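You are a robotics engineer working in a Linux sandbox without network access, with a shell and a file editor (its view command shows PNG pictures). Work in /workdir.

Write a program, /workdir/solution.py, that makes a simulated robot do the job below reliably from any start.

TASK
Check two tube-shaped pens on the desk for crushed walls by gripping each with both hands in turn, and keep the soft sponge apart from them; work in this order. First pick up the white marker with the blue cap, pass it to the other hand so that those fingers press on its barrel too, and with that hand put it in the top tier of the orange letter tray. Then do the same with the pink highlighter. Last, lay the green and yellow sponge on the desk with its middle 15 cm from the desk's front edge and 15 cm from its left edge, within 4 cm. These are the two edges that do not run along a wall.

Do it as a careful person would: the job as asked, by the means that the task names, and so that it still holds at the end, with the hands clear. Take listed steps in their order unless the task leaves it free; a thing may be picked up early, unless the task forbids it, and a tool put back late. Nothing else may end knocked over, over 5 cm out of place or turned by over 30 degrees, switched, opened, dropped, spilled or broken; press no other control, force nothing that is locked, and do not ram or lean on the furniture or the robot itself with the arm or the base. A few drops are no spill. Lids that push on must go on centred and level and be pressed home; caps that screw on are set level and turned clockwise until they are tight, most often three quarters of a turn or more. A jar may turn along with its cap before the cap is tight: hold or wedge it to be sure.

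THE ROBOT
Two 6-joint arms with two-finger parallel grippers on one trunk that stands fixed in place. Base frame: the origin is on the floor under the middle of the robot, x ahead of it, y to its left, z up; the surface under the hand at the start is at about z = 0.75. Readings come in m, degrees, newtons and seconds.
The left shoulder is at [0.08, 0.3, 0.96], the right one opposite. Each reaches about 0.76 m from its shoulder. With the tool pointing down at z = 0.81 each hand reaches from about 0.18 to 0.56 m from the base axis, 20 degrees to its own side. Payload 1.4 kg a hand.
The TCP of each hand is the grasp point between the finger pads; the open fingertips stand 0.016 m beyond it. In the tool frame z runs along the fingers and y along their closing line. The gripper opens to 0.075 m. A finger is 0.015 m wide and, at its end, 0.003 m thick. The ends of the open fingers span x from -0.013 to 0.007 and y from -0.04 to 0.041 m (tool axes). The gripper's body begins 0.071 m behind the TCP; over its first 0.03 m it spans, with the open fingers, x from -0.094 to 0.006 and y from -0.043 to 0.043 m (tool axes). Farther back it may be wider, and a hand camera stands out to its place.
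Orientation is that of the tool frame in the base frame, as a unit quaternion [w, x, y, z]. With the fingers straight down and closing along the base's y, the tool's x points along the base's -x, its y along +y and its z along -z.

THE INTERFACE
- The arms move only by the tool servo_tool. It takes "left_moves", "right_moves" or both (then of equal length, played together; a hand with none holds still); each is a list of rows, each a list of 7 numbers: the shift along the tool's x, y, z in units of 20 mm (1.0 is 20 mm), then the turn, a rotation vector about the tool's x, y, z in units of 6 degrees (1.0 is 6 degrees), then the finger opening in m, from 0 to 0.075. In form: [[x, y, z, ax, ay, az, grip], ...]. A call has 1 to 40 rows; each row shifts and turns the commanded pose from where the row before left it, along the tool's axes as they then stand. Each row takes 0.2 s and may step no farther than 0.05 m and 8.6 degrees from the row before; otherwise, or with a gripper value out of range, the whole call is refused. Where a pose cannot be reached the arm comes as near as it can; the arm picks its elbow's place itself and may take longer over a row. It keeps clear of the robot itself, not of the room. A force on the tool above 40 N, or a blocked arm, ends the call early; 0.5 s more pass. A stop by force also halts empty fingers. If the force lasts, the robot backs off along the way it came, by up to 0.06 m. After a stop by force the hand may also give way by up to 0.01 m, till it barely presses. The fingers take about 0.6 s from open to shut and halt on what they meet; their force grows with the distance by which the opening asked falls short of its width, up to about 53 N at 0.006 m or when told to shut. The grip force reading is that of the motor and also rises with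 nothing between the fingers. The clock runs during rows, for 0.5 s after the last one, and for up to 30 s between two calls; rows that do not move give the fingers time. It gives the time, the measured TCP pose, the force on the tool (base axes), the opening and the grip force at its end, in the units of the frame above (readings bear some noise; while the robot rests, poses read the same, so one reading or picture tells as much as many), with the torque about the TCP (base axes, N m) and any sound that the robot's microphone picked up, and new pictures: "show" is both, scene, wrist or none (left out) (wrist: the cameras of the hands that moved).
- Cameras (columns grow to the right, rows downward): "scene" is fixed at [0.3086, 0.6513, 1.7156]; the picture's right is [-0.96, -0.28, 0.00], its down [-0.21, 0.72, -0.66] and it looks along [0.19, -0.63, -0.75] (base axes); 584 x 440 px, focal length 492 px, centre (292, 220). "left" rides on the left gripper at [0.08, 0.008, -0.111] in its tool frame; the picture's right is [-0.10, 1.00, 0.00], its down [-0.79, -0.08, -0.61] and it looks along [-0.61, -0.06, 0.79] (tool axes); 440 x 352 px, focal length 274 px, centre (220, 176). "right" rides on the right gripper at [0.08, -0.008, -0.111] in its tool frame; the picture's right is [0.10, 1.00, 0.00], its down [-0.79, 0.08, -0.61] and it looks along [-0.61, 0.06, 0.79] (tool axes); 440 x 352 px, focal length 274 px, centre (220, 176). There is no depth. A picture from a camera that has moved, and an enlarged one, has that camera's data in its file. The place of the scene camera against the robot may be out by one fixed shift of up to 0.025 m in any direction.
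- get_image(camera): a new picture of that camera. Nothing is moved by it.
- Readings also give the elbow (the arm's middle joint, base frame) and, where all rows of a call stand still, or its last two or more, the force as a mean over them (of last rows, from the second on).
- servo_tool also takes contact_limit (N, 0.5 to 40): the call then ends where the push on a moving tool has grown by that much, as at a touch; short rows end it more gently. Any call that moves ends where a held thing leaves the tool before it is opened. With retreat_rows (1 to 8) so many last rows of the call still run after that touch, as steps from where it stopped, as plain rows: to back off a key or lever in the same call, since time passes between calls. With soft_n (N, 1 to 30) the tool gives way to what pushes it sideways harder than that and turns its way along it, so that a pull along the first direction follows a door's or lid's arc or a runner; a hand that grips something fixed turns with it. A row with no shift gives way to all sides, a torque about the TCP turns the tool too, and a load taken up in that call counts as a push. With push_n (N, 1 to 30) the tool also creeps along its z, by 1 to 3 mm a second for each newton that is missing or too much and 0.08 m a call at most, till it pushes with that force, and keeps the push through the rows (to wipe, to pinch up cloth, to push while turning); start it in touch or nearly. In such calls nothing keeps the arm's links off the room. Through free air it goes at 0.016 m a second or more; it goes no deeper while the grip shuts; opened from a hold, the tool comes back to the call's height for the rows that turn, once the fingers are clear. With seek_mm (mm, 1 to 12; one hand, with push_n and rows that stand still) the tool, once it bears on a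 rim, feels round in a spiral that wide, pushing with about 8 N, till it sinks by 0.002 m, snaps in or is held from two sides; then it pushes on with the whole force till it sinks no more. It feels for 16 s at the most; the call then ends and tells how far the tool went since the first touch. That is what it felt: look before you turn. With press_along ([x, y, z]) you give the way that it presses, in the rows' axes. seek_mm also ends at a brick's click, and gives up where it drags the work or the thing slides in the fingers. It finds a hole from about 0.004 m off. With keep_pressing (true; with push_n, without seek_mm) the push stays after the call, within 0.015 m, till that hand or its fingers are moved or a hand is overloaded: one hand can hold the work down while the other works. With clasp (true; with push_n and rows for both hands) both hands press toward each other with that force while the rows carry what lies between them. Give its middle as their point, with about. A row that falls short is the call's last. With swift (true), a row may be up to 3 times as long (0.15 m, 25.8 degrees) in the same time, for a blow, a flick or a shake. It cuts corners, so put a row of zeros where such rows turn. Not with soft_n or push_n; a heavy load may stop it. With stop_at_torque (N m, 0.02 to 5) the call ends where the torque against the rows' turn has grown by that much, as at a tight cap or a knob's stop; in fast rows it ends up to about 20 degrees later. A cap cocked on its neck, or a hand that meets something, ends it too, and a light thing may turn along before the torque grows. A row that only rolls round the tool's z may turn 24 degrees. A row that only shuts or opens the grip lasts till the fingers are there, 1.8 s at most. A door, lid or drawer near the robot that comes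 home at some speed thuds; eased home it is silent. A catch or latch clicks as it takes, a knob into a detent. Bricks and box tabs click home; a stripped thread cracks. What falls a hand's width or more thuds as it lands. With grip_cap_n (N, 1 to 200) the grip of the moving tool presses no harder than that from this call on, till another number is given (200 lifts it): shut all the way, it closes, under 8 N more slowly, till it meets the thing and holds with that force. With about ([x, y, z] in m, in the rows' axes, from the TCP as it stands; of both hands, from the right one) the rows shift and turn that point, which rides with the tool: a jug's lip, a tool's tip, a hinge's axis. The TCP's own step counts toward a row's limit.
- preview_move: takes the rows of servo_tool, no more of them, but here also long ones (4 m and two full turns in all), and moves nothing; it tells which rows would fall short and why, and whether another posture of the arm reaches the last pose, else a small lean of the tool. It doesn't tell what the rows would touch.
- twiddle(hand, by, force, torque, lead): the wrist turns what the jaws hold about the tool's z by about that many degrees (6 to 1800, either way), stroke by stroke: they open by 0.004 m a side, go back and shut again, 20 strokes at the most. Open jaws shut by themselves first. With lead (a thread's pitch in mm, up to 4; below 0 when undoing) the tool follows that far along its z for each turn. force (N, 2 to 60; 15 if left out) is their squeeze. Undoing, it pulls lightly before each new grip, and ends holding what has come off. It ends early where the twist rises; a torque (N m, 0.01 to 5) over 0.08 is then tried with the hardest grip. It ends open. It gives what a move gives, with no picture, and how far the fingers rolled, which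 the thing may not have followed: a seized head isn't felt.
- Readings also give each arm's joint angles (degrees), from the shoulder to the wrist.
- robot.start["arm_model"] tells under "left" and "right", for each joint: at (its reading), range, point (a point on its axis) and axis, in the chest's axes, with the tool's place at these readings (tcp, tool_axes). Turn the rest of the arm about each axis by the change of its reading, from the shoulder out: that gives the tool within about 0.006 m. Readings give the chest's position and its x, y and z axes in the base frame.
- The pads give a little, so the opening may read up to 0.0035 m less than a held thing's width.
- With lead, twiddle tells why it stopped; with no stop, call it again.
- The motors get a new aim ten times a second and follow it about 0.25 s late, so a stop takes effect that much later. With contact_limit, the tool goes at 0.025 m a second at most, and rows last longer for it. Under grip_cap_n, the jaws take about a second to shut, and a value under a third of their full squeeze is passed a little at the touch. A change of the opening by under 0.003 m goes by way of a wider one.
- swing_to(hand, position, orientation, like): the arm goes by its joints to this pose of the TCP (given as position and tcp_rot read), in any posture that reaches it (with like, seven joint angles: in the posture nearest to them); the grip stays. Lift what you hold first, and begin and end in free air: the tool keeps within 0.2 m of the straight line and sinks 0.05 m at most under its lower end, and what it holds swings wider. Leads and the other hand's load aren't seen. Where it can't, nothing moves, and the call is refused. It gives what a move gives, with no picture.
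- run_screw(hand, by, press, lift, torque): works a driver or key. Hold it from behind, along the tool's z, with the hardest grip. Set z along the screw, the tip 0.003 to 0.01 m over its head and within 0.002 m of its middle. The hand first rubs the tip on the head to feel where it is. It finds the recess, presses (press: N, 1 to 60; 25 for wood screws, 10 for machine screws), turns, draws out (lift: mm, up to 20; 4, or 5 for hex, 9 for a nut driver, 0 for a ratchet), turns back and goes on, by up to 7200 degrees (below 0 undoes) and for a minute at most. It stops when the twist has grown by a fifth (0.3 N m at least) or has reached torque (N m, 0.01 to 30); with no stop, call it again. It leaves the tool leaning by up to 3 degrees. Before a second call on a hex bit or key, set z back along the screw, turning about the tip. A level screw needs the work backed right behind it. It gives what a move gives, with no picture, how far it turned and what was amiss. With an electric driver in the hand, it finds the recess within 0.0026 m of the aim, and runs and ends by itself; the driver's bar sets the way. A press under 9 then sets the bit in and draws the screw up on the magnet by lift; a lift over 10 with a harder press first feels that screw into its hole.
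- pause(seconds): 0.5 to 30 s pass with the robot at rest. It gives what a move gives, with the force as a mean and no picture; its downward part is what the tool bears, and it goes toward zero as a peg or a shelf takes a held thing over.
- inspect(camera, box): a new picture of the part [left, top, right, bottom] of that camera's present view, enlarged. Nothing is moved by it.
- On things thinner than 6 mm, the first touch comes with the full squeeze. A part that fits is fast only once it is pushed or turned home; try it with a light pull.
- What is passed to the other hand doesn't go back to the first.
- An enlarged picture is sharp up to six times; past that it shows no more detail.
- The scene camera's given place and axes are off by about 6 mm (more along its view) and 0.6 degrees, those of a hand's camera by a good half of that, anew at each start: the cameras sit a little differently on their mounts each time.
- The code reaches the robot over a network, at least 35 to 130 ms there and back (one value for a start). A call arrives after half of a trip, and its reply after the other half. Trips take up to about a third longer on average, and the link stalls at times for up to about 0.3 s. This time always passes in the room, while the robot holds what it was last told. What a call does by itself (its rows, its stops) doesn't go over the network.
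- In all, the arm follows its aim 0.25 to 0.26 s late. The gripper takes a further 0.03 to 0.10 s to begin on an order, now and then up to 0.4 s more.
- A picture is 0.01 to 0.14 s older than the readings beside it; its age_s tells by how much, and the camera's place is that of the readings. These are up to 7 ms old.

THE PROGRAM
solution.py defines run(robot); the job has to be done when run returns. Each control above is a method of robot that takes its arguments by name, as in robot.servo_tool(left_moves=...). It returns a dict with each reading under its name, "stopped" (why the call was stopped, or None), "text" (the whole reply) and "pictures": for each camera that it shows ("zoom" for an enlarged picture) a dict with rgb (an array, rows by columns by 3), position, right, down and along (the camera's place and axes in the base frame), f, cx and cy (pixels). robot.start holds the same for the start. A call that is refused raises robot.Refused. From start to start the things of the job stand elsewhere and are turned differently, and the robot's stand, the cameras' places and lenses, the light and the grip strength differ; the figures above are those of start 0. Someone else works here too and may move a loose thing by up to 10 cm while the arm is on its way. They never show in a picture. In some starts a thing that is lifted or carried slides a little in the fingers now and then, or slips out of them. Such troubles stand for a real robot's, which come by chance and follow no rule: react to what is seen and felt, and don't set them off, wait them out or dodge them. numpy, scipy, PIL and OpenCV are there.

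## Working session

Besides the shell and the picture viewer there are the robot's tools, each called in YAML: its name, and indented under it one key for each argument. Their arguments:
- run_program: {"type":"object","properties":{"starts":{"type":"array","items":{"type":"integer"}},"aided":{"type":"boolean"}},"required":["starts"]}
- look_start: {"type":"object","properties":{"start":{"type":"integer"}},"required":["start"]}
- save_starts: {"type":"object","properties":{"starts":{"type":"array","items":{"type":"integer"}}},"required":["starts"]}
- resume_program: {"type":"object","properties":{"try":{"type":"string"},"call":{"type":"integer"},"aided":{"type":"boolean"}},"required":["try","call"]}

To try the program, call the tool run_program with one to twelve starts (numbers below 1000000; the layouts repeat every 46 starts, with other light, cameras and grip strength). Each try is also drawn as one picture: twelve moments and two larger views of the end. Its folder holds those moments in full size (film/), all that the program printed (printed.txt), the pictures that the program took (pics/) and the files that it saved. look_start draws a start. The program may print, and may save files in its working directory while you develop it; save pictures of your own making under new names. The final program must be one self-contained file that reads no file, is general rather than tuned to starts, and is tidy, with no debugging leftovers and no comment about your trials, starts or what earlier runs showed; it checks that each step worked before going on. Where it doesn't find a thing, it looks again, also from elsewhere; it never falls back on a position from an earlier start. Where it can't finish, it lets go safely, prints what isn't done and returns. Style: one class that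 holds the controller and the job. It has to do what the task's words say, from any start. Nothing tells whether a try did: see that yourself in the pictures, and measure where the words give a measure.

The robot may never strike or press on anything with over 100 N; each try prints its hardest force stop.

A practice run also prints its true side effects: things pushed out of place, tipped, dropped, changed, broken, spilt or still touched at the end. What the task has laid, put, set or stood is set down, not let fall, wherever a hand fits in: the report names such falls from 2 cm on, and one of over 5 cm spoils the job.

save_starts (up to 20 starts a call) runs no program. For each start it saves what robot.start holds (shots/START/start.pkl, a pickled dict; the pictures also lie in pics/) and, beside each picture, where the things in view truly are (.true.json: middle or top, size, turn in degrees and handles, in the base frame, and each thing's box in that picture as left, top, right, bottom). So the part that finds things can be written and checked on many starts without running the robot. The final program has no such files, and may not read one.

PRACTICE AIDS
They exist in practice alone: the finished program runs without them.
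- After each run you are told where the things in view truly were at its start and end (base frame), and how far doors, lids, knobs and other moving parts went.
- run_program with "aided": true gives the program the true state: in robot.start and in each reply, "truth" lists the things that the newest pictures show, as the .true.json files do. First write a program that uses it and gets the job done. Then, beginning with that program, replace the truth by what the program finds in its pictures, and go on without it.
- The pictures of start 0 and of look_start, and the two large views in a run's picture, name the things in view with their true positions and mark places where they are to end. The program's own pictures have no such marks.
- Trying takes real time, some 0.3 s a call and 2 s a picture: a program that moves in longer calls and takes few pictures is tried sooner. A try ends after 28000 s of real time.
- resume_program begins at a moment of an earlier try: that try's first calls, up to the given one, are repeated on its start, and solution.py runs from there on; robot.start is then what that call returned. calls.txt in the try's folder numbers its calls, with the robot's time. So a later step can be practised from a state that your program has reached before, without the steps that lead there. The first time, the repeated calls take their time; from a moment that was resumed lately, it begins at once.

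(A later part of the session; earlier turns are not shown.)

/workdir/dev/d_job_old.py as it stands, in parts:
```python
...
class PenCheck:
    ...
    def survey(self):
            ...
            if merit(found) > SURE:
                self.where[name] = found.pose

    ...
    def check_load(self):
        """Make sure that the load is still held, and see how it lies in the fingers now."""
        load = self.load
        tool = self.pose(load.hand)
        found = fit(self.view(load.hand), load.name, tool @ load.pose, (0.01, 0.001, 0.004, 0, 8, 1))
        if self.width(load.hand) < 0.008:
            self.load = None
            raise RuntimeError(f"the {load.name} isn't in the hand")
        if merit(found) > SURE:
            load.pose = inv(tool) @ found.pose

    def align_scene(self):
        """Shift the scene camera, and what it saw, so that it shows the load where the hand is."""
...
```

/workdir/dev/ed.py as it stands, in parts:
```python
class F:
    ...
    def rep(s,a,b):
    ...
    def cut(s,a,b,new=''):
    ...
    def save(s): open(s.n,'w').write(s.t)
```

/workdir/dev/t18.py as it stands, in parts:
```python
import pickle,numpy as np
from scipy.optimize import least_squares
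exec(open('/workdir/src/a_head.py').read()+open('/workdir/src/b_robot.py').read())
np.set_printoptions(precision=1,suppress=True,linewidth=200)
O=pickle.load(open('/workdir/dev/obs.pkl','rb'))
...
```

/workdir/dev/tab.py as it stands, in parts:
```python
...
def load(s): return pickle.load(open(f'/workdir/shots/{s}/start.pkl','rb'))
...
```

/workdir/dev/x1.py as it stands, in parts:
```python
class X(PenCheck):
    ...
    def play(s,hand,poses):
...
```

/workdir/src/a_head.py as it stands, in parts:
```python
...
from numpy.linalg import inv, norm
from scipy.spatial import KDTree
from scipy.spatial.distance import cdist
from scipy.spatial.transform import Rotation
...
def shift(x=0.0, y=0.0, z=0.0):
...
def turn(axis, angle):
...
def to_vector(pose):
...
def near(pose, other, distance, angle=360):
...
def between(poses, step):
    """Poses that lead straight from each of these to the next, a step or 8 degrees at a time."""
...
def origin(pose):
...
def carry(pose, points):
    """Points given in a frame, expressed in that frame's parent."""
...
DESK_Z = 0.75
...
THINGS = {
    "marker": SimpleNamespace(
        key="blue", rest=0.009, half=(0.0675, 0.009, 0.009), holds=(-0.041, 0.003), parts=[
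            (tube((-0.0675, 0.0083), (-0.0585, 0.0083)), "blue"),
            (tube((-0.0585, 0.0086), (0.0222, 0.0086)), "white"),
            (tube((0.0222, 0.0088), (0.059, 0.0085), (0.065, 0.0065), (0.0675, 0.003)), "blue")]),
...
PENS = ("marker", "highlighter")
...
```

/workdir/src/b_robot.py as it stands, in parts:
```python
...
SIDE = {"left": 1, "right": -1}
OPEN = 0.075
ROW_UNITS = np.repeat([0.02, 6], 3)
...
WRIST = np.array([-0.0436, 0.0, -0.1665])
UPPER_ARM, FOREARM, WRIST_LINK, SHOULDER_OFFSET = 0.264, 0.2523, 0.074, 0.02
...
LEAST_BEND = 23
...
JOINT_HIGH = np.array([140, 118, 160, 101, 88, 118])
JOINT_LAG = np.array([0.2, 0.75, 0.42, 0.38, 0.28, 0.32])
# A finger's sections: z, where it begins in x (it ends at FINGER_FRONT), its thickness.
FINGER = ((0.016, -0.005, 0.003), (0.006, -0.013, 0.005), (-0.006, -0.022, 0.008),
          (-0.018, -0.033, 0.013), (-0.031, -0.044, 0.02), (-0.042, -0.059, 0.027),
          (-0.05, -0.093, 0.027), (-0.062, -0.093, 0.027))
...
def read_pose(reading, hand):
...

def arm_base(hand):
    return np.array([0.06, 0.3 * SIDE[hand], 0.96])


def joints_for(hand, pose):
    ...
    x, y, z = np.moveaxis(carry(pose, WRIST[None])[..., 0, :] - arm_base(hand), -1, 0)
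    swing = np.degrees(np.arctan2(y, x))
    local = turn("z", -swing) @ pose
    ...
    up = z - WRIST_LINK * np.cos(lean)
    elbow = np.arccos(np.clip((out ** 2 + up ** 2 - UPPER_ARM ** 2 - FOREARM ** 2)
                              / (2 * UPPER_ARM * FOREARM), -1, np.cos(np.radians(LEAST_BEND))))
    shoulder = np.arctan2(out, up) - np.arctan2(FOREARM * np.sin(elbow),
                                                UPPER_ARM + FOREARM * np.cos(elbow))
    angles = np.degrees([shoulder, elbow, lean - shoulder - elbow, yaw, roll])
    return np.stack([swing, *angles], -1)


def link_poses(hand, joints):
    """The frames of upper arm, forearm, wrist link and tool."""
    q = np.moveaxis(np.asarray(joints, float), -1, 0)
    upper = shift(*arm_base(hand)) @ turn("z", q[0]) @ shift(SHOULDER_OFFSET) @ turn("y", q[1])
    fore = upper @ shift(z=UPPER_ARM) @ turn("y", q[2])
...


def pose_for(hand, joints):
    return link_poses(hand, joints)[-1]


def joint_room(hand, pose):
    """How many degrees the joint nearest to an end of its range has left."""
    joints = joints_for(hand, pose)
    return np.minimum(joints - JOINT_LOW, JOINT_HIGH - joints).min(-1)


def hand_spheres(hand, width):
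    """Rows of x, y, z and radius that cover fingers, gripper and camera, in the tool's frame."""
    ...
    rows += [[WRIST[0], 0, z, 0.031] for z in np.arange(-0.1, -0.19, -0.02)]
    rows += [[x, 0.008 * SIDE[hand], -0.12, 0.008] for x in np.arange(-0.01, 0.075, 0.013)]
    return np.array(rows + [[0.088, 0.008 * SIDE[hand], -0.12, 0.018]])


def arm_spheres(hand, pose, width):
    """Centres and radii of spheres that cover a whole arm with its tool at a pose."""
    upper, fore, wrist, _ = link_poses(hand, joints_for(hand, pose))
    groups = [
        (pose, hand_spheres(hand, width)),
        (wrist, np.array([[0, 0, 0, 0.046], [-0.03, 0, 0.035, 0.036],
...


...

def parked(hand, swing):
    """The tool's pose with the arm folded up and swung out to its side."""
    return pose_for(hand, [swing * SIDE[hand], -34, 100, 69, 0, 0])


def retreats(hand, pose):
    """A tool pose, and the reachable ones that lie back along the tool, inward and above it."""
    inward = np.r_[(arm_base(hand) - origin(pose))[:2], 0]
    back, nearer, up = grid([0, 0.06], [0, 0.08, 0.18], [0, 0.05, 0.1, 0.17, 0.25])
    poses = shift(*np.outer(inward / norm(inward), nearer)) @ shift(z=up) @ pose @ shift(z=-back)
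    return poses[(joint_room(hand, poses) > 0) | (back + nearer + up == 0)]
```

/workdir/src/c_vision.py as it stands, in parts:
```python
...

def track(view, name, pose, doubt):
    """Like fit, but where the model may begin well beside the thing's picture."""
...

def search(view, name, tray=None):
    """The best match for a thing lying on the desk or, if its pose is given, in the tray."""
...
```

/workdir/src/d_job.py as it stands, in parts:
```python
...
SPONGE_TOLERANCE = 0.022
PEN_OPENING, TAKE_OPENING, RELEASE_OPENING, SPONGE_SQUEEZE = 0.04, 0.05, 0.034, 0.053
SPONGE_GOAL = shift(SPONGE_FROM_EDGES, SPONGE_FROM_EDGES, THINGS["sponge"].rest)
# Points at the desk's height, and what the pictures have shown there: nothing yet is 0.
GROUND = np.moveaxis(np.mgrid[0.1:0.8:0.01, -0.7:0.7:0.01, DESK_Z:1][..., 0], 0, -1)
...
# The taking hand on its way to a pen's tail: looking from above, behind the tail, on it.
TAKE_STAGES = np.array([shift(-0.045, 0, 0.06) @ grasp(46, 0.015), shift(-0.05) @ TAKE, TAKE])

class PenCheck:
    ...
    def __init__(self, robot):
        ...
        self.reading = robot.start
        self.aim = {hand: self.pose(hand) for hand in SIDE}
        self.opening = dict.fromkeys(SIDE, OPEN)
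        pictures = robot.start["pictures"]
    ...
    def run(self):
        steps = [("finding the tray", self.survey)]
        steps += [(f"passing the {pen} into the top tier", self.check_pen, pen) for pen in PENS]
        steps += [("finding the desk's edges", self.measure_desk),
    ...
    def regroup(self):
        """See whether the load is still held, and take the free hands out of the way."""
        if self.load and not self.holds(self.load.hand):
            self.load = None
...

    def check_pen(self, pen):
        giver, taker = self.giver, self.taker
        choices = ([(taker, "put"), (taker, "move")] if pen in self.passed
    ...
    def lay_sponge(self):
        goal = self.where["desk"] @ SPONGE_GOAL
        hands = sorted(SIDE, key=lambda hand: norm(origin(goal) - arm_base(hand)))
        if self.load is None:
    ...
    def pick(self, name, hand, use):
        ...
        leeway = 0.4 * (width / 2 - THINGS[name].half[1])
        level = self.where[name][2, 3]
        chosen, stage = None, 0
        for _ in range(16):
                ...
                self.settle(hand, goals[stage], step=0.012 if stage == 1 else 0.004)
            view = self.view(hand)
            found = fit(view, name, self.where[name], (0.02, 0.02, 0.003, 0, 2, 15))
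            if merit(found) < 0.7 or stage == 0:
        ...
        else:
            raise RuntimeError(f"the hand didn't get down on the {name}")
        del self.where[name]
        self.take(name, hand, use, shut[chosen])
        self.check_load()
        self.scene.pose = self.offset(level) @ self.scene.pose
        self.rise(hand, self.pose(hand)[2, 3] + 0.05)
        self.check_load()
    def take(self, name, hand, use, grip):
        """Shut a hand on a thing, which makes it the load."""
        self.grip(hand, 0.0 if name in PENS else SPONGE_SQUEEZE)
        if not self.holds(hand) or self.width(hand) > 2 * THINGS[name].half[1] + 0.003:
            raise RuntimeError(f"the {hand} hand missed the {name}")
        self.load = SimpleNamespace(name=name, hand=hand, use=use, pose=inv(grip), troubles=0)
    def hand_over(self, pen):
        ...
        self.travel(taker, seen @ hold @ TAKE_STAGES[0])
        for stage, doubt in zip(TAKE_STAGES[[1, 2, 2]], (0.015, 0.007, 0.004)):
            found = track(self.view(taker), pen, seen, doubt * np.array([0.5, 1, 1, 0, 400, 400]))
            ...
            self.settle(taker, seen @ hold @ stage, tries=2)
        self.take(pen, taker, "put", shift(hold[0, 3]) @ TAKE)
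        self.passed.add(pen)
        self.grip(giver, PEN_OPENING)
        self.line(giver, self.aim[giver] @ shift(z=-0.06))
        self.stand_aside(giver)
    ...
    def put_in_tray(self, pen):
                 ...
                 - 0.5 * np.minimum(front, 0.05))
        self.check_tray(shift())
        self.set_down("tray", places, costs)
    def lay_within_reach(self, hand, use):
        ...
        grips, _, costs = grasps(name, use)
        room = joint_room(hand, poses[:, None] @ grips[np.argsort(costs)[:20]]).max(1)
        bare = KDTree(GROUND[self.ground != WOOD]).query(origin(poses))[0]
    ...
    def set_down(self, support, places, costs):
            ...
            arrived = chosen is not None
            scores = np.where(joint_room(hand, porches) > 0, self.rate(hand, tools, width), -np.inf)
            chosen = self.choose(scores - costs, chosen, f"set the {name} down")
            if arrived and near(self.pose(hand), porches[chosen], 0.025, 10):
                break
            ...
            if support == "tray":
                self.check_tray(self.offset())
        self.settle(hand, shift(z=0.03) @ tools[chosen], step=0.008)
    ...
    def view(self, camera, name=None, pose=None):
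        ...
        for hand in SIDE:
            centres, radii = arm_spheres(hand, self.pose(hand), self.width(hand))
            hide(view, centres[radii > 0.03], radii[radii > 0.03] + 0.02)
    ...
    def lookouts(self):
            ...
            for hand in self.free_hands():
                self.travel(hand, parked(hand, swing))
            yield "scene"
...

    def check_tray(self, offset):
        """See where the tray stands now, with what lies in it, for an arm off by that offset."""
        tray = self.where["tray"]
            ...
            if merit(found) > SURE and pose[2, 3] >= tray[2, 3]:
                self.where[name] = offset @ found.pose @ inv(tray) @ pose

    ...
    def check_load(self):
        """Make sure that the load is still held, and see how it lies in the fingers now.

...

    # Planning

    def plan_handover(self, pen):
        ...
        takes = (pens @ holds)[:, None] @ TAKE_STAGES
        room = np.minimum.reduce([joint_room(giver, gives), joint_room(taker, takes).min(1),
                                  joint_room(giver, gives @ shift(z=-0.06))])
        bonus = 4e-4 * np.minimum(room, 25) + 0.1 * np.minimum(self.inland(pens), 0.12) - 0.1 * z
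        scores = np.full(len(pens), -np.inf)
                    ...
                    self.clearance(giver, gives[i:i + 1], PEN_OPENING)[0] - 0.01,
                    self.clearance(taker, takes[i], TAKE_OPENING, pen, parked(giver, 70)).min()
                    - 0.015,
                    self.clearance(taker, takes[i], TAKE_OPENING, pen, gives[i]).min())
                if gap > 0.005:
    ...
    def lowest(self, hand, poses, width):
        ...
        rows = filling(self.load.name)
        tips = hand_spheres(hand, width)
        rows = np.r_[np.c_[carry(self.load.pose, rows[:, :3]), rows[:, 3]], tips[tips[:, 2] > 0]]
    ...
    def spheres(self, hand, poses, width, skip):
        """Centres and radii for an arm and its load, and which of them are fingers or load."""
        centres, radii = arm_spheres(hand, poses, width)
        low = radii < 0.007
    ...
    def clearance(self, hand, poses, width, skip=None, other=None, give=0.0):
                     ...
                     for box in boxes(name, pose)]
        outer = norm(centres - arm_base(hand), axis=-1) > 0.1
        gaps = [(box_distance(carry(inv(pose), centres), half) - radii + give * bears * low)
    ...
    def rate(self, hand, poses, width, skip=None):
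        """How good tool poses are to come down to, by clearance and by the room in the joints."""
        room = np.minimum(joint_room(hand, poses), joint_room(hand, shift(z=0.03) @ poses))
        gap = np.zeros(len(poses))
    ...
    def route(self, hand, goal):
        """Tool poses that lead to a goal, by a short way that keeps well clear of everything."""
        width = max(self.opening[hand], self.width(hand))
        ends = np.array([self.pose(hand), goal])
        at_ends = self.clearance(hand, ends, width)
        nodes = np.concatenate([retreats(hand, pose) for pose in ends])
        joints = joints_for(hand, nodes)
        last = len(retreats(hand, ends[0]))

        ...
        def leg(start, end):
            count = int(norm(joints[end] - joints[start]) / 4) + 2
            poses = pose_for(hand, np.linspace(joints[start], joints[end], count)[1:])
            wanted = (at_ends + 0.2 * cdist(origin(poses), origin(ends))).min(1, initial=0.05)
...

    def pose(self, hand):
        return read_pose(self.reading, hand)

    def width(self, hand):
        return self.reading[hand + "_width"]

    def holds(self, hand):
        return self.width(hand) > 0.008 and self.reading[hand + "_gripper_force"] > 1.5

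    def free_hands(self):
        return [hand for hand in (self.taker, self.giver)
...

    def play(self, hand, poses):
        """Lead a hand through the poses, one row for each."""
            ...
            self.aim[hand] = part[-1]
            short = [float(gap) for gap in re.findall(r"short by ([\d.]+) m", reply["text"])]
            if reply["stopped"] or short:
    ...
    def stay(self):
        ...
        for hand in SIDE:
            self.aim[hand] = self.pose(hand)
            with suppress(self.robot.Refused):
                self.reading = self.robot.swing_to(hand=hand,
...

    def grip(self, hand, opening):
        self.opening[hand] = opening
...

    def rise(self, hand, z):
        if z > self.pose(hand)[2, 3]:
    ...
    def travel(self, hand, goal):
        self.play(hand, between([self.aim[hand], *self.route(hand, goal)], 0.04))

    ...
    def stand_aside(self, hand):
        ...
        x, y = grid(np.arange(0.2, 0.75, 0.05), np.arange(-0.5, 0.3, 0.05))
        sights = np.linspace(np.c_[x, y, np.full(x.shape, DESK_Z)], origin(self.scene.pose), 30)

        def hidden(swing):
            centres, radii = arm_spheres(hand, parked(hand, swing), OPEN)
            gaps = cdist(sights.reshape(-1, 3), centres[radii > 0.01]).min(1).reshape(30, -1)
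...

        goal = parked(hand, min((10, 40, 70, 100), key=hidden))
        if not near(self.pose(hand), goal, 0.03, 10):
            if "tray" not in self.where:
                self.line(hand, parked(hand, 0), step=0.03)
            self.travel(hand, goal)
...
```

```bash
cd /workdir && cat dev/x2.py; echo ------; cat dev/t22.py; echo -----; cat dev/build.sh; echo ----; cat dev/ed.py; echo ----; cat dev/replay.py; ls dev; ls
```

```text
def _run(robot):
    s=PenCheck(robot); s.regroup(); s.survey(); s.find('sponge'); rng=np.random.default_rng(0)
    for hand in SIDE:
        n=20000
        cams=shift(*origin(s.where['sponge']))@turn('z',rng.uniform(0,360,n))@turn('x',rng.uniform(120,180,n))@turn('z',rng.uniform(0,360,n))@shift(z=-rng.uniform(.22,.36,n))@turn('x',-18)
        tools=cams@inv(s.mount[hand]); tools=tools[joint_room(hand,tools)>10][:1500]
        tools=tools[s.clearance(hand,tools,OPEN)>.07]; q=joints_for(hand,tools); pick=[0]
        for _ in range(13): pick.append(cdist(q,q[pick]).min(1).argmax())
        print(hand,len(tools))
        while pick:
            i=min(pick,key=lambda i:norm(q[i]-joints_for(hand,s.pose(hand)))); pick.remove(i)
            try: s.travel(hand,tools[i])
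            except RuntimeError as e: print(e); continue
            s.grip(hand,OPEN); s.view(hand)
        s.stand_aside(hand)
------
from t20 import *
import glob
q0=np.array([0,26.5,79.5,73.7,0,0]); PR=np.array([.4,1.5,1,4,1.5,2])
def tool(h,x,q): return shift(*origin(pose_for(h,q0)-pose_for(h,q0+x[:6])))@pose_for(h,q+x[:6])
W={h:[] for h in SIDE}
for d in glob.glob('/workdir/runs/01[56]*'):
    L=pickle.load(open(d+'/log.pkl','rb'))
    for n,k,r in L:
        if n=='servo_tool' and 'left_moves' in k and len(k['left_moves'])==3 and norm(k['left_moves'][0][:6])<1e-6:
            W['left'].append(joints_for('left',read_pose(r,'left')))
            if k['left_moves'][0][6]==0: W['right'].append(joints_for('right',read_pose(r,'right')))
out={}
for run in sorted({o['run'] for o in O}):
    for h in SIDE:
        S=[o for o in O if o['run']==run and o['h']==h and o['s2']>.75 and o['v']>.8 and not(run=='22' and h=='left' and o['name']=='marker')]
        q,p,true,dn=prep(S); M=S[0]['mount']
        def res(x):
            c=tool(h,x,q)@M@from_vector(np.r_[0,0,0,x[6:]]); e=carry(inv(c),true[:,None])[:,0]; r=norm(e,axis=1)[:,None]
            return np.r_[(1e3*(e/r-p/norm(p,axis=1)[:,None])*r).ravel(),3*x[6:],x[:6]/PR]
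        ref=least_squares(res,np.zeros(9),loss='soft_l1',f_scale=3).x; w=np.array(W[h])
        S=[o for o in O if o['run']==run and o['h']==h and o['name']=='sponge']
        for key in('p1','p2'):
          q,p,true,dn=prep([{**o,'p2':o[key]} for o in S])
          for N in(0,3,4,5,6,8):
            for first in range(0,len(S),2):
                pick=[first]
                while len(pick)<N: pick.append(cdist(q,q[pick]).min(1).argmax())
                def places(x):
                    c=tool(h,x,q[pick])@M; eye=origin(c); ray=carry(c,p[pick][:,None])[:,0]-eye
                    return (eye+ray*(.78-eye[:,2:])/ray[:,2:])[:,:2]
                f=least_squares(lambda x:np.r_[(places(x)-places(x).mean(0)).ravel()/.0015,x/PR],np.zeros(6)); x=f.x*(N>0)
                e=norm(origin(tool(h,x,w)-tool(h,ref,w)),axis=1)*1e3
                out.setdefault((key,N),[]).append((e.mean(),e.max(),norm(places(x).mean(0)-true[0,:2])*1e3,norm(places(x)-places(x).mean(0),axis=1).max()*1e3,abs(x-ref[:6]).max()))
for k,v in out.items(): v=np.array(v); print(k,'mean',v.mean(0),'p95',np.percentile(v,95,axis=0),'max',v.max(0))
-----
#!/bin/bash
cd /workdir
cat src/a_head.py src/b_robot.py src/c_vision.py src/d_job.py > solution.py
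[ "$1" = final ] || cat dev/tail.py $2 >> solution.py
python -c "import ast;ast.parse(open('solution.py').read())"
----
class F:
    def __init__(s,n): s.n='/workdir/src/'+{'a':'a_head','b':'b_robot','c':'c_vision','d':'d_job'}[n]+'.py'; s.t=open(s.n).read()
    def rep(s,a,b):
        assert s.t.count(a)==1,(s.t.count(a),a); s.t=s.t.replace(a,b); return s
    def cut(s,a,b,new=''):
        i=s.t.index(a); j=s.t.index(b,i+1); s.t=s.t[:i]+new+s.t[j:]; return s
    def save(s): open(s.n,'w').write(s.t)
----
"""replay.py RUN [from to] : re-run the run's own solution.py against its log, tracing; draws fits into v/fits"""
import sys,os,time,pickle,glob,traceback; sys.path.insert(0,'/workdir/dev')
import numpy as np,cv2
from PIL import Image
from draw import draw
from mont import mont
NM={'marker':'marker pen','highlighter':'highlighter','sponge':'sponge','tray':'third letter tray'}
np.set_printoptions(precision=1,suppress=True,linewidth=200)
class End(BaseException): pass
class Fake:
    class Refused(Exception): pass
    def __init__(s,d):
        s.d=d; s.log=pickle.load(open(d+'/log.pkl','rb')); s.i=0; s.T={}; s.no=dict(zip([i for i,l in enumerate(s.log) if l[2]['pictures']],sorted({int(os.path.basename(f).split('_')[0]) for f in glob.glob(d+'/pics/*.png')}))); s.start=s.get(0); s.on=None
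    def get(s,i):
        r=s.log[i][2]; r={**r,'pictures':{c:{**p,'rgb':np.array(Image.open('%s/pics/%03d_%s.png'%(s.d,s.no[i],c)).convert('RGB'))} for c,p in r['pictures'].items()}}
        for c,p in r['pictures'].items(): s.pic=p; s.cam=c
        if r['pictures']: s.T={t['name']:t for t in r.get('truth',[]) or []}
        return r
    def __getattr__(s,n):
        def f(**k):
            s.i+=1
            if s.i>=len(s.log) or s.log[s.i][0]!=n: raise End('end/diverged at %d %s'%(s.i,n))
            r=s.get(s.i)
            if s.on: s.on(n,k,r)
            return r
        return f
def replay(d,lo=0,hi=9999,src=None,moves=True,quiet=False):
    code=open(src or d+'/solution.py').read().split('# ======== development')[0]; G={}; exec(code,G)
    R=Fake(d); fits=[]; C=G['PenCheck']; depth=[0]; ev=[]
    def say(*a):
        if lo<=R.i<=hi and not quiet: print('%3d'%R.i,*a)
    def wrapv(fn):
        f0=G[fn]
        def f(view,name,*a,**k):
            depth[0]+=1; t0=time.time(); r=f0(view,name,*a,**k); depth[0]-=1
            if depth[0]==0:
                line='  %s %s %s s%.2f v%.2f'%(fn,R.cam,name[:4],r.score,r.shown); im=R.pic['rgb'].copy(); im[view.clear<.5]//=2; e=None
                if r.pose is not None:
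                    draw(G,im,view,name,r.pose); t=R.T.get(NM[name])
                    if fn!='search': line+=' d %s'%(G['to_vector'](np.linalg.inv(a[0])@r.pose)*[1e3,1e3,1e3,1,1,1]).round().astype(int)
                    else: line+=' at %s %d'%((r.pose[:3,3]*1e3).astype(int),G['heading'](r.pose))
                    if t: e=(r.pose[:3,3]-t.get('centre',t.get('top')))*1e3; line+=' err %s'%e.round().astype(int)+(' %d'%((G['heading'](r.pose)-t['yaw']-90*(name=='tray')+180)%360-180) if 'yaw' in t else '')
                say(line); ev.append((R.i,fn,R.cam,name,r,e))
                if lo<=R.i<=hi: fits.append((R.i,im))
            return r
        G[fn]=f
    wrapv('fit');wrapv('search');wrapv('track')
    def wrapm(m):
        f0=getattr(C,m)
        def f(self,*a,**k):
            say(m,*[x for x in a if isinstance(x,(str,float))]); ev.append((R.i,m,a)); return f0(self,*a,**k)
        f.__name__=m; setattr(C,m,f)
    for m in('pick','hand_over','put_in_tray','set_down','measure_desk','lay_sponge','lay_within_reach'):
        if hasattr(C,m): wrapm(m)
    job=C(R); last=[time.time()]
    def on(n,k,r):
        if R.i>hi: raise End('')
        dt=time.time()-last[0]; last[0]=time.time()
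        if n=='servo_tool' and (moves or r['stopped']):
            for h in('left','right'):
                if h+'_moves' in k:
                    p=G['read_pose'](r,h); who=[f.name for f in traceback.extract_stack() if f.filename=='<string>']; who=[w for w in who if w not in('run','persist','play')][-2:]
                    say('%s %s n%d %s lag %s F%s w%.1f/%d'%('.'.join(who),h[0],len(k[h+'_moves']),(p[:3,3]*1e3).round().astype(int),((p-job.aim[h])[:3,3]*1e3).round().astype(int),np.round(r[h+'_contact_force']).astype(int),r[h+'_width']*1e3,r[h+'_gripper_force']),r['stopped'] or '','cpu %.1f'%dt if dt>1.5 else '')
    R.on=on; G['print']=lambda *a:say('PRINT',*a)
    try: job.run()
    except End as e: say(e)
    except Exception: traceback.print_exc()
    return dict(G=G,job=job,fits=fits,R=R,ev=ev)
if __name__=='__main__':
    a=sys.argv[1:]; mv='-m' in a; a=[x for x in a if x!='-m']
    d=sorted(glob.glob('/workdir/runs/*'+a[0]))[-1]
    o=replay(d,*map(int,a[1:3]),moves=mv)
    os.makedirs('/workdir/v/fits',exist_ok=True)
    for f in glob.glob('/workdir/v/fits/*'): os.remove(f)
    for i,im in o['fits']: Image.fromarray(im).resize((440,int(440*im.shape[0]/im.shape[1]))).save('/workdir/v/fits/%03d.png'%i)
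base.py
build.sh
d_job_old.py
desks.json
draw.py
ed.py
geo.py
kin.py
lag.py
mont.py
obs.pkl
ortho.py
plan.py
replay.py
sum.py
t1.py
t10.py
t11.py
t12.py
t13.py
t14.py
t15.py
t16.py
t17.py
t18.py
t19.py
t2.py
t20.py
t21.py
t22.py
t23.py
t3.py
t4.py
t5.py
t6.py
t7.py
t8.py
t9.py
tab.py
tail.py
tr.py
txt.py
x1.py
x2.py
xbase.py
dev
pics
runs
shots
solution.py
src
start0
v
```

```bash
cd /workdir && cat dev/xbase.py; echo -----; cat dev/sum.py; echo ----; cat dev/t23.py; echo ---; cat dev/t21.py | head -80
```

```text
class X(PenCheck):
    def __init__(s, robot):
        s.robot=robot; s.reading=robot.start
        if 'right_position' not in s.reading: s.reading=robot.pause(seconds=0.5)
        s.aim={h:s.pose(h) for h in SIDE}; s.opening={h:round(min(s.width(h),OPEN),4) for h in SIDE}; s.load=None
    def play(s,hand,poses):
        part=[s.aim[hand],*poses]
        rows=[[*(to_vector(inv(a)@b)/ROW_UNITS).tolist(),s.opening[hand]] for a,b in zip(part,part[1:])]
        s.reading=r=s.robot.servo_tool(**{hand+'_moves':rows}); s.aim[hand]=part[-1]
        if r['stopped']: print(' STOP',r['stopped'][:70]); s.aim[hand]=s.pose(hand)
    def tell(s,tag,h='right',name='sponge',pic=True):
        r=s.robot.get_image(camera=h) if pic else s.reading
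        t=[t for t in r.get('truth') or [] if t['name'].startswith(name)]
        print(tag,s.reading[h+'_position'],s.width(h),s.reading[h+'_gripper_force'],t and (t[0].get('centre'),t[0].get('top_z')))
-----
"""sum.py RUNPREFIX : one line per (aided) run from its log"""
import sys,glob,pickle,json,os,re
exec(open('/workdir/src/a_head.py').read())
DF='/workdir/dev/desks.json'; DESK=json.load(open(DF)) if os.path.exists(DF) else {}
def P(t): return shift(*t.get('centre',t.get('top')))@turn('z',t.get('yaw',0))
for d in sorted(glob.glob('/workdir/runs/'+sys.argv[1]+'*'),key=lambda d:(d.split('_')[0],int(d.split('start')[1]))):
    if not os.path.exists(d+'/log.pkl'): continue
    s=int(d.split('start')[1]); L=pickle.load(open(d+'/log.pkl','rb')); T={};T0={}
    for l in L:
        for t in l[2].get('truth') or []: T[t['name']]=t; T0.setdefault(t['name'],t)
    if 'desk top' in T: DESK[str(s%46)]=[*T['desk top']['top'],T['desk top']['yaw']]
    line='%s L%d %ds'%(os.path.basename(d),s%46,[l[2]['clock'] for l in L if 'clock' in l[2]][-1])
    if T:
        Y=P(T['third letter tray'])@turn('z',90)
        for n in('marker pen','highlighter'): line+=' %s%s'%(n[0],(origin(inv(Y)@P(T[n]))*1e3).round().astype(int))
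        line+=' tray%d'%(1e3*norm(origin(Y)-origin(P(T0['third letter tray']))))
        if str(s%46) in DESK and 'sponge' in T:
            k=DESK[str(s%46)]; D=shift(*k[:3])@turn('z',k[3]-.4)@shift(-1.207/2+.15,-.981/2+.15); line+=' sponge%s'%(origin(inv(D)@P(T['sponge']))*1e3).round().astype(int)
    print(line,[(i,l[2]['stopped'][:60]) for i,l in enumerate(L) if l[2].get('stopped')] or '')
json.dump(DESK,open(DF,'w'))
----
from t20 import *
import glob
q0=np.array([0,26.5,79.5,73.7,0,0]); PR=np.array([.4,1.5,1,4,1.5,2])
def tool(h,x,q): return shift(*origin(pose_for(h,q0)-pose_for(h,q0+x[:6])))@pose_for(h,q+x[:6])
W={h:[] for h in SIDE}
for d in glob.glob('/workdir/runs/01[56]*'):
    L=pickle.load(open(d+'/log.pkl','rb'))
    for n,k,r in L:
        if n=='servo_tool' and 'left_moves' in k and len(k['left_moves'])==3 and norm(k['left_moves'][0][:6])<1e-6:
            W['left'].append(joints_for('left',read_pose(r,'left')))
            if k['left_moves'][0][6]==0: W['right'].append(joints_for('right',read_pose(r,'right')))
out={}
for run in sorted({o['run'] for o in O}):
    for h in SIDE:
        S=[o for o in O if o['run']==run and o['h']==h and o['s2']>.75 and o['v']>.8 and not(run=='22' and h=='left' and o['name']=='marker')]
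        q,p,true,dn=prep(S); M=S[0]['mount']
        def res(x):
            c=tool(h,x,q)@M@from_vector(np.r_[0,0,0,x[6:]]); e=carry(inv(c),true[:,None])[:,0]; r=norm(e,axis=1)[:,None]
            return np.r_[(1e3*(e/r-p/norm(p,axis=1)[:,None])*r).ravel(),3*x[6:],x[:6]/PR]
        ref=least_squares(res,np.zeros(9),loss='soft_l1',f_scale=3).x; w=np.array(W[h])
        S=[o for o in O if o['run']==run and o['h']==h and o['name']=='sponge']
        q=np.array([o['q'] for o in S])
        for key,PT in(('c',[[0,0,.014]]),('ends',[[-.045,0,.014],[.045,0,.014]]),('far',[[-.09,0,.014],[.09,0,.014]]),('4',[[a*.045,b*.03,.014] for a in(-1,1) for b in(-1,1)])):
          PT=np.array(PT); h0=S[0]['p2'][:3,0]
          p=np.array([carry(inv(o['T']@M)@o['p2']@turn('z',0 if o['p2'][:3,0]@h0>0 else 180),PT) for o in S])
          for N in(4,5,6):
            for first in range(0,len(S),2):
                pick=[first]
                while len(pick)<N: pick.append(cdist(q,q[pick]).min(1).argmax())
                def places(x):
                    c=tool(h,x,q[pick])@M; eye=origin(c)[:,None]; ray=carry(c,p[pick])-eye
                    return (eye+ray*(.78-eye[...,2:])/ray[...,2:])[...,:2]
                f=least_squares(lambda x:np.r_[(places(x)-places(x).mean(0)).ravel()/.0015/len(PT)**.5,x/PR],np.zeros(6)); x=f.x*(N>0)
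                e=norm(origin(tool(h,x,w)-tool(h,ref,w)),axis=1)*1e3
                out.setdefault((key,N),[]).append((e.mean(),e.max(),norm(places(x).mean((0,1))-S[0]['true'][:2])*1e3,norm(places(x)-places(x).mean(0),axis=-1).max()*1e3,abs(x-ref[:6]).max()))
for k,v in out.items(): v=np.array(v); print(k,'mean',v.mean(0),'p95',np.percentile(v,95,axis=0),'max',v.max(0))
---
from t20 import *
import sys
X=[]
for run in sorted({o['run'] for o in O}):
    for h in SIDE:
        S=[o for o in O if o['run']==run and o['h']==h and o['s2']>.75 and o['v']>.8 and not(run=='22' and h=='left' and o['name']=='marker')]
        q,p,true,dn=prep(S); q0=np.array([0,26.5,79.5,73.7,0,0])
        def tool(x,q,dn): return shift(*x[6:9]*1e-3+origin(pose_for(h,q0)-pose_for(h,q0+x[:6])))@pose_for(h,q+x[:6]-.08*dn)
        def res(x,w=.1):
            c=tool(x,q,dn)@S[0]['mount']@from_vector(np.r_[0,0,0,x[9:12]])
            e=carry(inv(c),true[:,None])[:,0]; r=norm(e,axis=1); rp=norm(p,axis=1)
            return 1e3*np.c_[(e/r[:,None]-p/rp[:,None])*r[:,None],w*(r-rp)]
        line='%2s %s'%(run,h[0])
        for w in(.05,10):
            f=least_squares(lambda x:np.r_[res(x).ravel(),w*x[6:9],3*x[9:12]],np.zeros(12),loss='soft_l1',f_scale=3)
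            e=norm(res(f.x)[:,:3],axis=1); x=f.x
            line+=' | %.1f %s %s'%(np.sqrt((e**2).mean()),x[:6],x[6:9].round())
        print(line)
```

```bash
cd /workdir && ls shots | head -3; ls shots/0 shots/0/pics; python - <<'E'
import json,glob,numpy as np,collections
D=collections.defaultdict(list)
for s in range(46):
    seen={}
    for f in glob.glob(f'shots/{s}/pics/*.true.json'):
        t=json.load(open(f))
        t=t if isinstance(t,list) else t.get('things',t)
        for x in t: seen[x['name']]=x
    for n,x in seen.items():
        c=x.get('centre',x.get('top'))
        if c is None: continue
        d=min(np.hypot(c[0]-.06,c[1]-y) for y in(.3,-.3))
        D[n].append((d,x.get('top_z',c[2]),*x.get('size',[0,0,0])[:2]))
for n,v in D.items():
    v=np.array(v); print(n,len(v),'dmin %.2f'%v[:,0].min(),'top %.2f'%v[:,1].max(),v[0,2:])
E
```

```text
0
1
10
shots/0:
pics
start.pkl

shots/0/pics:
000_left.json
000_left.png
000_left.true.json
000_right.json
000_right.png
000_right.true.json
000_scene.json
000_scene.png
000_scene.true.json
marker pen 46 dmin 0.30 top 0.76 [0.135 0.02 ]
third letter tray 46 dmin 0.49 top 0.93 [0.246 0.346]
highlighter 46 dmin 0.17 top 0.76 [0.122 0.017]
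sponge 46 dmin 0.31 top 0.78 [0. 0.]
desk top 23 dmin 0.77 top 0.75 [1.207 0.981]
eraser 45 dmin 0.30 top 0.76 [0.062 0.022]
lower front tray link 46 dmin 0.37 top 0.82 [0. 0.]
upper front tray link 46 dmin 0.42 top 0.91 [0. 0.]
second tray tier 46 dmin 0.46 top 0.86 [0. 0.]
three-tier letter tray 46 dmin 0.40 top 0.78 [0.258 0.358]
lower rear tray link 46 dmin 0.48 top 0.82 [0. 0.]
third tray tier 45 dmin 0.51 top 0.94 [0. 0.]
upper rear tray link 34 dmin 0.54 top 0.91 [0. 0.]
voucher file cover 26 dmin 0.69 top 0.75 [0. 0.]
```

View /workdir/start0/pics/000_scene.png

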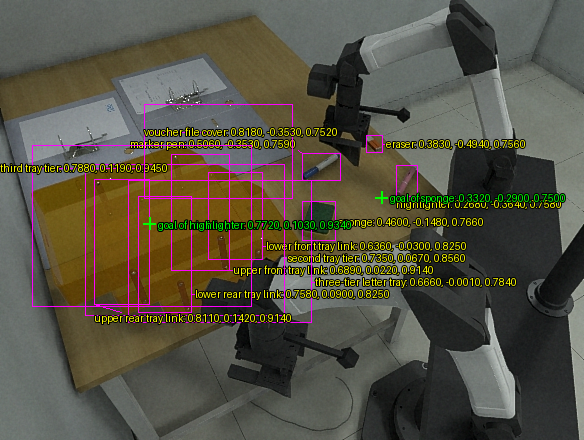

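```bash
cd /workdir && cp -r src dev/src_before_cal && cat > /tmp/e1.py <<'E'
import sys; sys.path.insert(0,'/workdir/dev')
from ed import F
F('a').rep('''from scipy.spatial import KDTree
''','''from scipy.optimize import least_squares
from scipy.spatial import KDTree
''').save()

b=F('b')
b.rep('''JOINT_LAG = np.array([0.2, 0.75, 0.42, 0.38, 0.28, 0.32])
''','''JOINT_LAG = np.array([0.2, 0.75, 0.42, 0.38, 0.28, 0.32])
JOINT_DOUBT = np.array([0.4, 1.5, 1.0, 4.0, 1.5, 2.0])
HOME = np.array([0.0, 26.5, 79.5, 73.7, 0.0, 0.0])
''')
b.cut('def arm_base(hand):','    swing = np.degrees','''def make_arm(hand, zeros=(0,) * 6):
    """An arm whose joints stand off their readings by zeros; at home, its place reads true."""
    arm = SimpleNamespace(side=SIDE[hand], base=np.array([0.06, 0.3 * SIDE[hand], 0.96]), zeros=0)
    base = arm.base + origin(pose_for(arm, HOME)) - origin(pose_for(arm, HOME + zeros))
    return SimpleNamespace(side=arm.side, base=base, zeros=np.array(zeros))


def joints_for(arm, pose):
    """The joint readings that give a tool pose; out of reach, those that come nearest."""
    x, y, z = np.moveaxis(carry(pose, WRIST[None])[..., 0, :] - arm.base, -1, 0)
''')
b.rep('''    elbow = np.arccos(np.clip((out ** 2 + up ** 2 - UPPER_ARM ** 2 - FOREARM ** 2)
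                              / (2 * UPPER_ARM * FOREARM), -1, np.cos(np.radians(LEAST_BEND))))
''','''    stretch = (out ** 2 + up ** 2 - UPPER_ARM ** 2 - FOREARM ** 2) / (2 * UPPER_ARM * FOREARM)
    elbow = np.arccos(np.clip(stretch, -1, np.cos(np.radians(LEAST_BEND + arm.zeros[2]))))
''')
b.rep('return np.stack([swing, *angles], -1)','return np.stack([swing, *angles], -1) - arm.zeros')
b.rep('def link_poses(hand, joints):','def link_poses(arm, joints):')
b.rep('q = np.moveaxis(np.asarray(joints, float), -1, 0)','q = np.moveaxis(np.add(joints, arm.zeros), -1, 0)')
b.rep('upper = shift(*arm_base(hand))','upper = shift(*arm.base)')
b.rep('''def pose_for(hand, joints):
    return link_poses(hand, joints)[-1]''','''def pose_for(arm, joints):
    return link_poses(arm, joints)[-1]''')
b.rep('def joint_room(hand, pose):','def joint_room(arm, pose):').rep('joints = joints_for(hand, pose)','joints = joints_for(arm, pose)')
b.rep('def hand_spheres(hand, width):','def hand_spheres(arm, width):')
b.rep('[[x, 0.008 * SIDE[hand], -0.12','[[x, 0.008 * arm.side, -0.12').rep('[[0.088, 0.008 * SIDE[hand],','[[0.088, 0.008 * arm.side,')
b.rep('def arm_spheres(hand, pose, width):','def arm_spheres(arm, pose, width):').rep('link_poses(hand, joints_for(hand, pose))','link_poses(arm, joints_for(arm, pose))').rep('(pose, hand_spheres(hand, width))','(pose, hand_spheres(arm, width))')
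b.rep('def parked(hand, swing):','def parked(arm, swing):').rep('pose_for(hand, [swing * SIDE[hand],','pose_for(arm, [swing * arm.side,')
b.rep('def retreats(hand, pose):','def retreats(arm, pose):').rep('(arm_base(hand) - origin(pose))','(arm.base - origin(pose))').rep('joint_room(hand, poses) > 0','joint_room(arm, poses) > 0')
b.t+='''

def fit_arms(sights, z):
    """Arms for which all lines of sight to one landmark meet at its height z.

    sights gives each hand's joint readings and, in the tool's frame, two points of each line.
    Returns the arms, the landmark's place and how far from it the worst line passes.
    """
    def solve(vector):
        arms = {hand: make_arm(hand, row * JOINT_DOUBT)
                for hand, row in zip(sights, vector.reshape(-1, 6))}
        eyes, marks = np.stack([carry(pose_for(arms[hand], joints), line)
                                for hand in sights for joints, line in sights[hand]], 1)
        places = eyes + (marks - eyes) * (z - eyes[:, 2:]) / (marks - eyes)[:, 2:]
        return arms, places.mean(0), places - places.mean(0)

    best = least_squares(lambda vector: np.r_[solve(vector)[2].ravel() / 0.0015, vector],
                         np.zeros(6 * len(sights)))
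    arms, place, misses = solve(best.x)
    return arms, place, norm(misses, axis=1).max()
'''
b.save()

c=F('c')
c.cut('def track(view','def search(view')
c.save()

d=F('d')
d.rep('PEN_OPENING, TAKE_OPENING, RELEASE_OPENING, SPONGE_SQUEEZE = 0.04, 0.05, 0.034, 0.053','PEN_OPENING, TAKE_OPENING, RELEASE_OPENING = 0.04, 0.05, 0.034\nFULL_SQUEEZE, SPONGE_SQUEEZE = 200, 5')
d.rep('shift(-0.045, 0, 0.06) @ grasp(46, 0.015)','shift(-0.03, 0, 0.06) @ grasp(30, 0.015)')
d.rep('''        self.aim = {hand: self.pose(hand) for hand in SIDE}
''','''        self.given = {hand: make_arm(hand) for hand in SIDE}
        self.arm = self.given
        self.aim = {hand: self.joints(hand) for hand in SIDE}
''')
d.rep('''        steps = [("finding the tray", self.survey)]
''','''        steps = [("finding the tray", self.survey), ("calibrating the arms", self.calibrate)]
''')
d.cut('        if self.load and not self.holds(self.load.hand):','    # Steps','''        if self.load and not self.holds(self.load.hand, self.load.name):
            self.load = None
        for hand in self.free_hands():
            if self.opening[hand] == 0:
                self.grip(hand, min(self.width(hand) + 0.02, OPEN))
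            self.rise(hand, DESK_Z + 0.07)
            self.stand_aside(hand)

''')
d.rep('''    def check_pen(self, pen):
''','''    def calibrate(self):
        """Correct the joints' readings and the scene camera's place by views of the sponge."""
        self.find("sponge")
        before = self.where["sponge"]
        sights = {hand: self.sights(hand) for hand in (self.giver, self.taker)}
        arms, place, miss = fit_arms(sights, DESK_Z + THINGS["sponge"].rest + LANDMARK[2, 3])
        seen = self.spot("sponge", "scene")
        if miss > 0.005 + 0.001 * self.troubles or not near(before, self.where["sponge"], 0.008):
            raise RuntimeError("the views of the sponge don't agree")
        self.arm = arms
        if seen:
            self.scene.pose = shift(*(place - origin(before))[:2]) @ self.scene.pose
        return self.survey()

    def check_pen(self, pen):
''')
d.rep('''# Points at the desk's height''','''LANDMARK = shift(z=0.014)
# Points at the desk's height''')
d.rep('norm(origin(goal) - arm_base(hand)))','norm(origin(goal) - self.arm[hand].base))')
d.rep('''        level = self.where[name][2, 3]
''','')
d.cut('''            view = self.view(hand)
            found = fit(view, name, self.where[name], (0.02''','''        else:
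            raise RuntimeError(f"the hand didn't''','''            if stage == 0 or self.overlooks(hand, self.where[name]):
                view = self.view(hand)
                found = fit(view, name, self.where[name], (0.02, 0.02, 0.003, 0, 2, 15))
                if merit(found) < 0.7 or stage == 0:
                    found = max(found, search(view, name, self.where["tray"]), key=merit)
                if not self.note(name, found):
                    raise RuntimeError(f"the {name} isn't under the hand")
''')
d.rep('''        self.check_load()
        self.scene.pose = self.offset(level) @ self.scene.pose
''','')
d.rep('''        self.grip(hand, 0.0 if name in PENS else SPONGE_SQUEEZE)
        if not self.holds(hand) or self.width(hand) > 2 * THINGS[name].half[1] + 0.003:
''','''        self.grip(hand, 0.0, grip_cap_n=FULL_SQUEEZE if name in PENS else SPONGE_SQUEEZE)
        if not self.holds(hand, name):
''')
d.cut('        for stage, doubt in zip(TAKE_STAGES','        self.take(pen, taker','''        found = fit(self.view(taker), pen, seen, (0.008, 0.008, 0.004, 0, 3, 3))
        if merit(found) > SURE:
            seen = found.pose
        self.opening[taker] = TAKE_OPENING
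        for stage in TAKE_STAGES[1:]:
            self.settle(taker, seen @ hold @ stage, tries=2)
''')
d.rep('self.line(giver, self.aim[giver] @ shift(z=-0.06))','self.settle(giver, self.pose(giver) @ shift(z=-0.06))')
d.rep('self.check_tray(shift())','self.check_tray()').rep('self.check_tray(self.offset())','self.check_tray()')
d.rep('room = joint_room(hand, poses[:, None]','room = joint_room(self.arm[hand], poses[:, None]')
d.rep('''            scores = np.where(joint_room(hand, porches) > 0, self.rate(hand, tools, width), -np.inf)
            chosen = self.choose(scores - costs, chosen, f"set the {name} down")
''','''            scores = self.rate(hand, tools, width) - costs
            scores[joint_room(self.arm[hand], porches) < 0] = -np.inf
            chosen = self.choose(scores, chosen, f"set the {name} down")
''')
d.rep('centres, radii = arm_spheres(hand, self.pose(hand), self.width(hand))','centres, radii = arm_spheres(self.arm[hand], self.pose(hand), self.width(hand))')
d.rep('''    def check_tray(self, offset):
        """See where the tray stands now, with what lies in it, for an arm off by that offset."""''','''    def sights(self, hand):
        """Look at the sponge from widely different postures, and return the lines of sight."""
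        arm, mount = self.arm[hand], self.mount[hand]
        around, slant, roll, distance = np.random.default_rng(self.troubles).uniform(
            [0, 120, 0, 0.22], [360, 180, 360, 0.38], (20000, 4)).T
        tools = (self.where["sponge"] @ turn("z", around) @ turn("x", slant) @ turn("z", roll)
                 @ shift(z=-distance) @ turn("x", -18) @ inv(mount))
        tools = tools[joint_room(arm, tools) > 10][:1500]
        postures = joints_for(arm, tools[self.clearance(hand, tools, OPEN) > 0.07])
        tried, sights = [self.joints(hand)], []
        while len(sights) < 6:
            if len(tried) > min(len(postures), 10):
                raise RuntimeError(f"the {hand} hand sees too little of the sponge")
            tried.append(postures[cdist(postures, tried).min(1).argmax()])
            self.travel(hand, pose_for(arm, tried[-1]))
            self.grip(hand, OPEN)
            view = self.view(hand)
            found = search(view, "sponge")
            if found.pose is not None:
                found = fit(view, "sponge", found.pose, (0.05, 0.05, 0.05, 10, 10, 15))
            if min(found.score, found.shown) > 0.78:
                mark = inv(self.pose(hand)) @ found.pose @ LANDMARK
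                sights.append((self.joints(hand), origin(np.array([mount, mark]))))
        self.stand_aside(hand)
        return sights

    def overlooks(self, hand, pose):
        """Whether a hand's camera looks down on a thing steeply enough to tell how it lies."""
        eye = origin(inv(pose) @ self.pose(hand) @ self.mount[hand])
        return eye[2] > 0.3 * norm(eye)

    def check_tray(self):
        """See where the tray stands now, with what lies in it."""''')
d.rep('self.where[name] = offset @ found.pose','self.where[name] = found.pose')
d.cut('''        """Make sure that the load is still held, and see how''','''    # Planning''','''        """Make sure that the load is still held, and see how it lies in the fingers now."""
        load, tool = self.load, self.pose(self.load.hand)
        if not self.holds(load.hand, load.name):
            raise RuntimeError(f"the {load.name} has left the hand")
        if self.overlooks(load.hand, tool @ load.pose):
            found = fit(self.view(load.hand), load.name, tool @ load.pose,
                        (0.01, 0.001, 0.001, 0, 4, 1))
            if merit(found) > SURE:
                load.pose = inv(tool) @ found.pose

''')
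d.rep('''        room = np.minimum.reduce([joint_room(giver, gives), joint_room(taker, takes).min(1),
                                  joint_room(giver, gives @ shift(z=-0.06))])
''','''        room = np.c_[joint_room(self.arm[giver], gives[:, None] @ shift(z=[0, -0.06])),
                     joint_room(self.arm[taker], takes)].min(1)
        aside = parked(self.arm[giver], 70)
''')
d.rep('''                    self.clearance(taker, takes[i], TAKE_OPENING, pen, parked(giver, 70)).min()
                    - 0.015,
''','''                    self.clearance(taker, takes[i], TAKE_OPENING, pen, aside).min() - 0.015,
''')
d.rep('tips = hand_spheres(hand, width)','tips = hand_spheres(self.arm[hand], width)')
d.rep('centres, radii = arm_spheres(hand, poses, width)','centres, radii = arm_spheres(self.arm[hand], poses, width)')
d.rep('norm(centres - arm_base(hand), axis=-1)','norm(centres - self.arm[hand].base, axis=-1)')
d.rep('room = np.minimum(joint_room(hand, poses), joint_room(hand, shift(z=0.03) @ poses))','room = joint_room(self.arm[hand], shift(z=[0, 0.03]) @ poses[:, None]).min(1)')
d.rep('''        width = max(self.opening[hand], self.width(hand))
        ends''','''        arm, width = self.arm[hand], max(self.opening[hand], self.width(hand))
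        ends''')
d.rep('[retreats(hand, pose) for pose in ends]','[retreats(arm, pose) for pose in ends]').rep('joints = joints_for(hand, nodes)','joints = joints_for(arm, nodes)').rep('len(retreats(hand, ends[0]))','len(retreats(arm, ends[0]))').rep('poses = pose_for(hand, np.linspace','poses = pose_for(arm, np.linspace')
d.cut('''    def pose(self, hand):''','''    def width(self''','''    def joints(self, hand):
        return joints_for(self.given[hand], read_pose(self.reading, hand))

    def pose(self, hand):
        return pose_for(self.arm[hand], self.joints(hand))

''')
d.cut('''    def holds(self, hand):''','''    def free_hands''','''    def holds(self, hand, name):
        width = 2 * THINGS[name].half[1]
        return 0.5 * width < self.width(hand) < width + 0.003

''')
d.cut('''    def play(self, hand, poses):''','''            short = [''','''    def play(self, hand, postures, step=0.012, **options):
        """Lead a hand straight from posture to posture, a step in each row."""
        arm = self.given[hand]
        poses = between(pose_for(arm, [self.aim[hand], *postures]), step)
        for first in range(0, len(poses), 40):
            part = [pose_for(arm, self.aim[hand]), *poses[first:first + 40]]
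            rows = [[*(to_vector(inv(a) @ b) / ROW_UNITS).tolist(), self.opening[hand]]
                    for a, b in zip(part, part[1:])]
            self.reading = reply = self.robot.servo_tool(**{hand + "_moves": rows}, **options)
            self.aim[hand] = joints_for(arm, part[-1])
''')
d.rep('''            self.aim[hand] = self.pose(hand)
            with suppress''','''            self.aim[hand] = self.joints(hand)
            with suppress''')
d.cut('''    def grip(self, hand, opening):''','''    def rise(self''','''    def grip(self, hand, opening, **options):
        self.opening[hand] = opening
        self.play(hand, [self.aim[hand]] * 3, **options)

    def settle(self, hand, goal, step=0.012, tries=1):
        """Go straight to a pose, leading each joint by as much as friction holds it back."""
        wanted = joints_for(self.arm[hand], goal)
        for attempt in range(tries):
            if near(self.pose(hand), goal, 0.002, 1.5):
                break
            now = self.joints(hand)
            lag, way = self.aim[hand] - now, wanted - now
            kept = (np.abs(way) < 0.12) | ((lag * way > 0) & (attempt > 0))
            lead = JOINT_LAG * np.where(kept, np.clip(lag / JOINT_LAG, -1.8, 1.8), np.sign(way))
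            self.play(hand, [now + lead, wanted + lead], step)

    def touch_down(self, hand, goal):
        """Go down to a pose, and on till the hand lags by more than friction accounts for."""
        arm = self.arm[hand]
        slack = 0.033 * norm((origin(goal) - arm.base)[:2])
        self.settle(hand, shift(z=0.3 * slack) @ goal, step=0.004)
        for _ in range(7):
            aim = pose_for(arm, self.aim[hand])
            if self.pose(hand)[2, 3] - aim[2, 3] > slack:
                return
            self.play(hand, [joints_for(arm, shift(z=-0.003 - 0.3 * slack) @ aim)], 0.004)
        raise RuntimeError("the hand met nothing to rest on")

''')
d.rep('self.play(hand, between([self.aim[hand], *self.route(hand, goal)], 0.04))','self.play(hand, joints_for(self.arm[hand], self.route(hand, goal)), 0.04)')
d.rep('''        sights = np.linspace(np.c_''','''        arm = self.arm[hand]
        sights = np.linspace(np.c_''')
d.rep('arm_spheres(hand, parked(hand, swing), OPEN)','arm_spheres(arm, parked(arm, swing), OPEN)').rep('goal = parked(hand, min(','goal = parked(arm, min(')
d.rep('self.line(hand, parked(hand, 0), step=0.03)','self.play(hand, [joints_for(arm, parked(arm, 0))], 0.03)')
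d.rep('self.travel(hand, parked(hand, swing))','self.travel(hand, parked(self.arm[hand], swing))')
d.save()
E
python /tmp/e1.py && cat dev/tail.py && grep -n "arm_base\|self.line\|track\|offset(" src/*.py; python -m pyflakes --version; dev/build.sh dev
```

```text
# ======== development build only: log every call for offline replay
import pickle as _pickle
class _Proxy:
    def __init__(s, robot):
        s._r = robot; s.start = robot.start; s.Refused = robot.Refused; s.log = [("start", {}, s._strip(robot.start))]
    def _strip(s, r):
        return {**r, "pictures": {c: {k: v for k, v in p.items() if k != "rgb"} for c, p in r.get("pictures", {}).items()}}
    def __getattr__(s, n):
        def f(**k):
            r = getattr(s._r, n)(**k); s.log.append((n, k, s._strip(r))); return r
        return f
_run = run
def run(robot):
    p = _Proxy(robot)
    try:
        _run(p)
    finally:
        _pickle.dump(p.log, open("log.pkl", "wb"))
python3.13: No module named pyflakes
```

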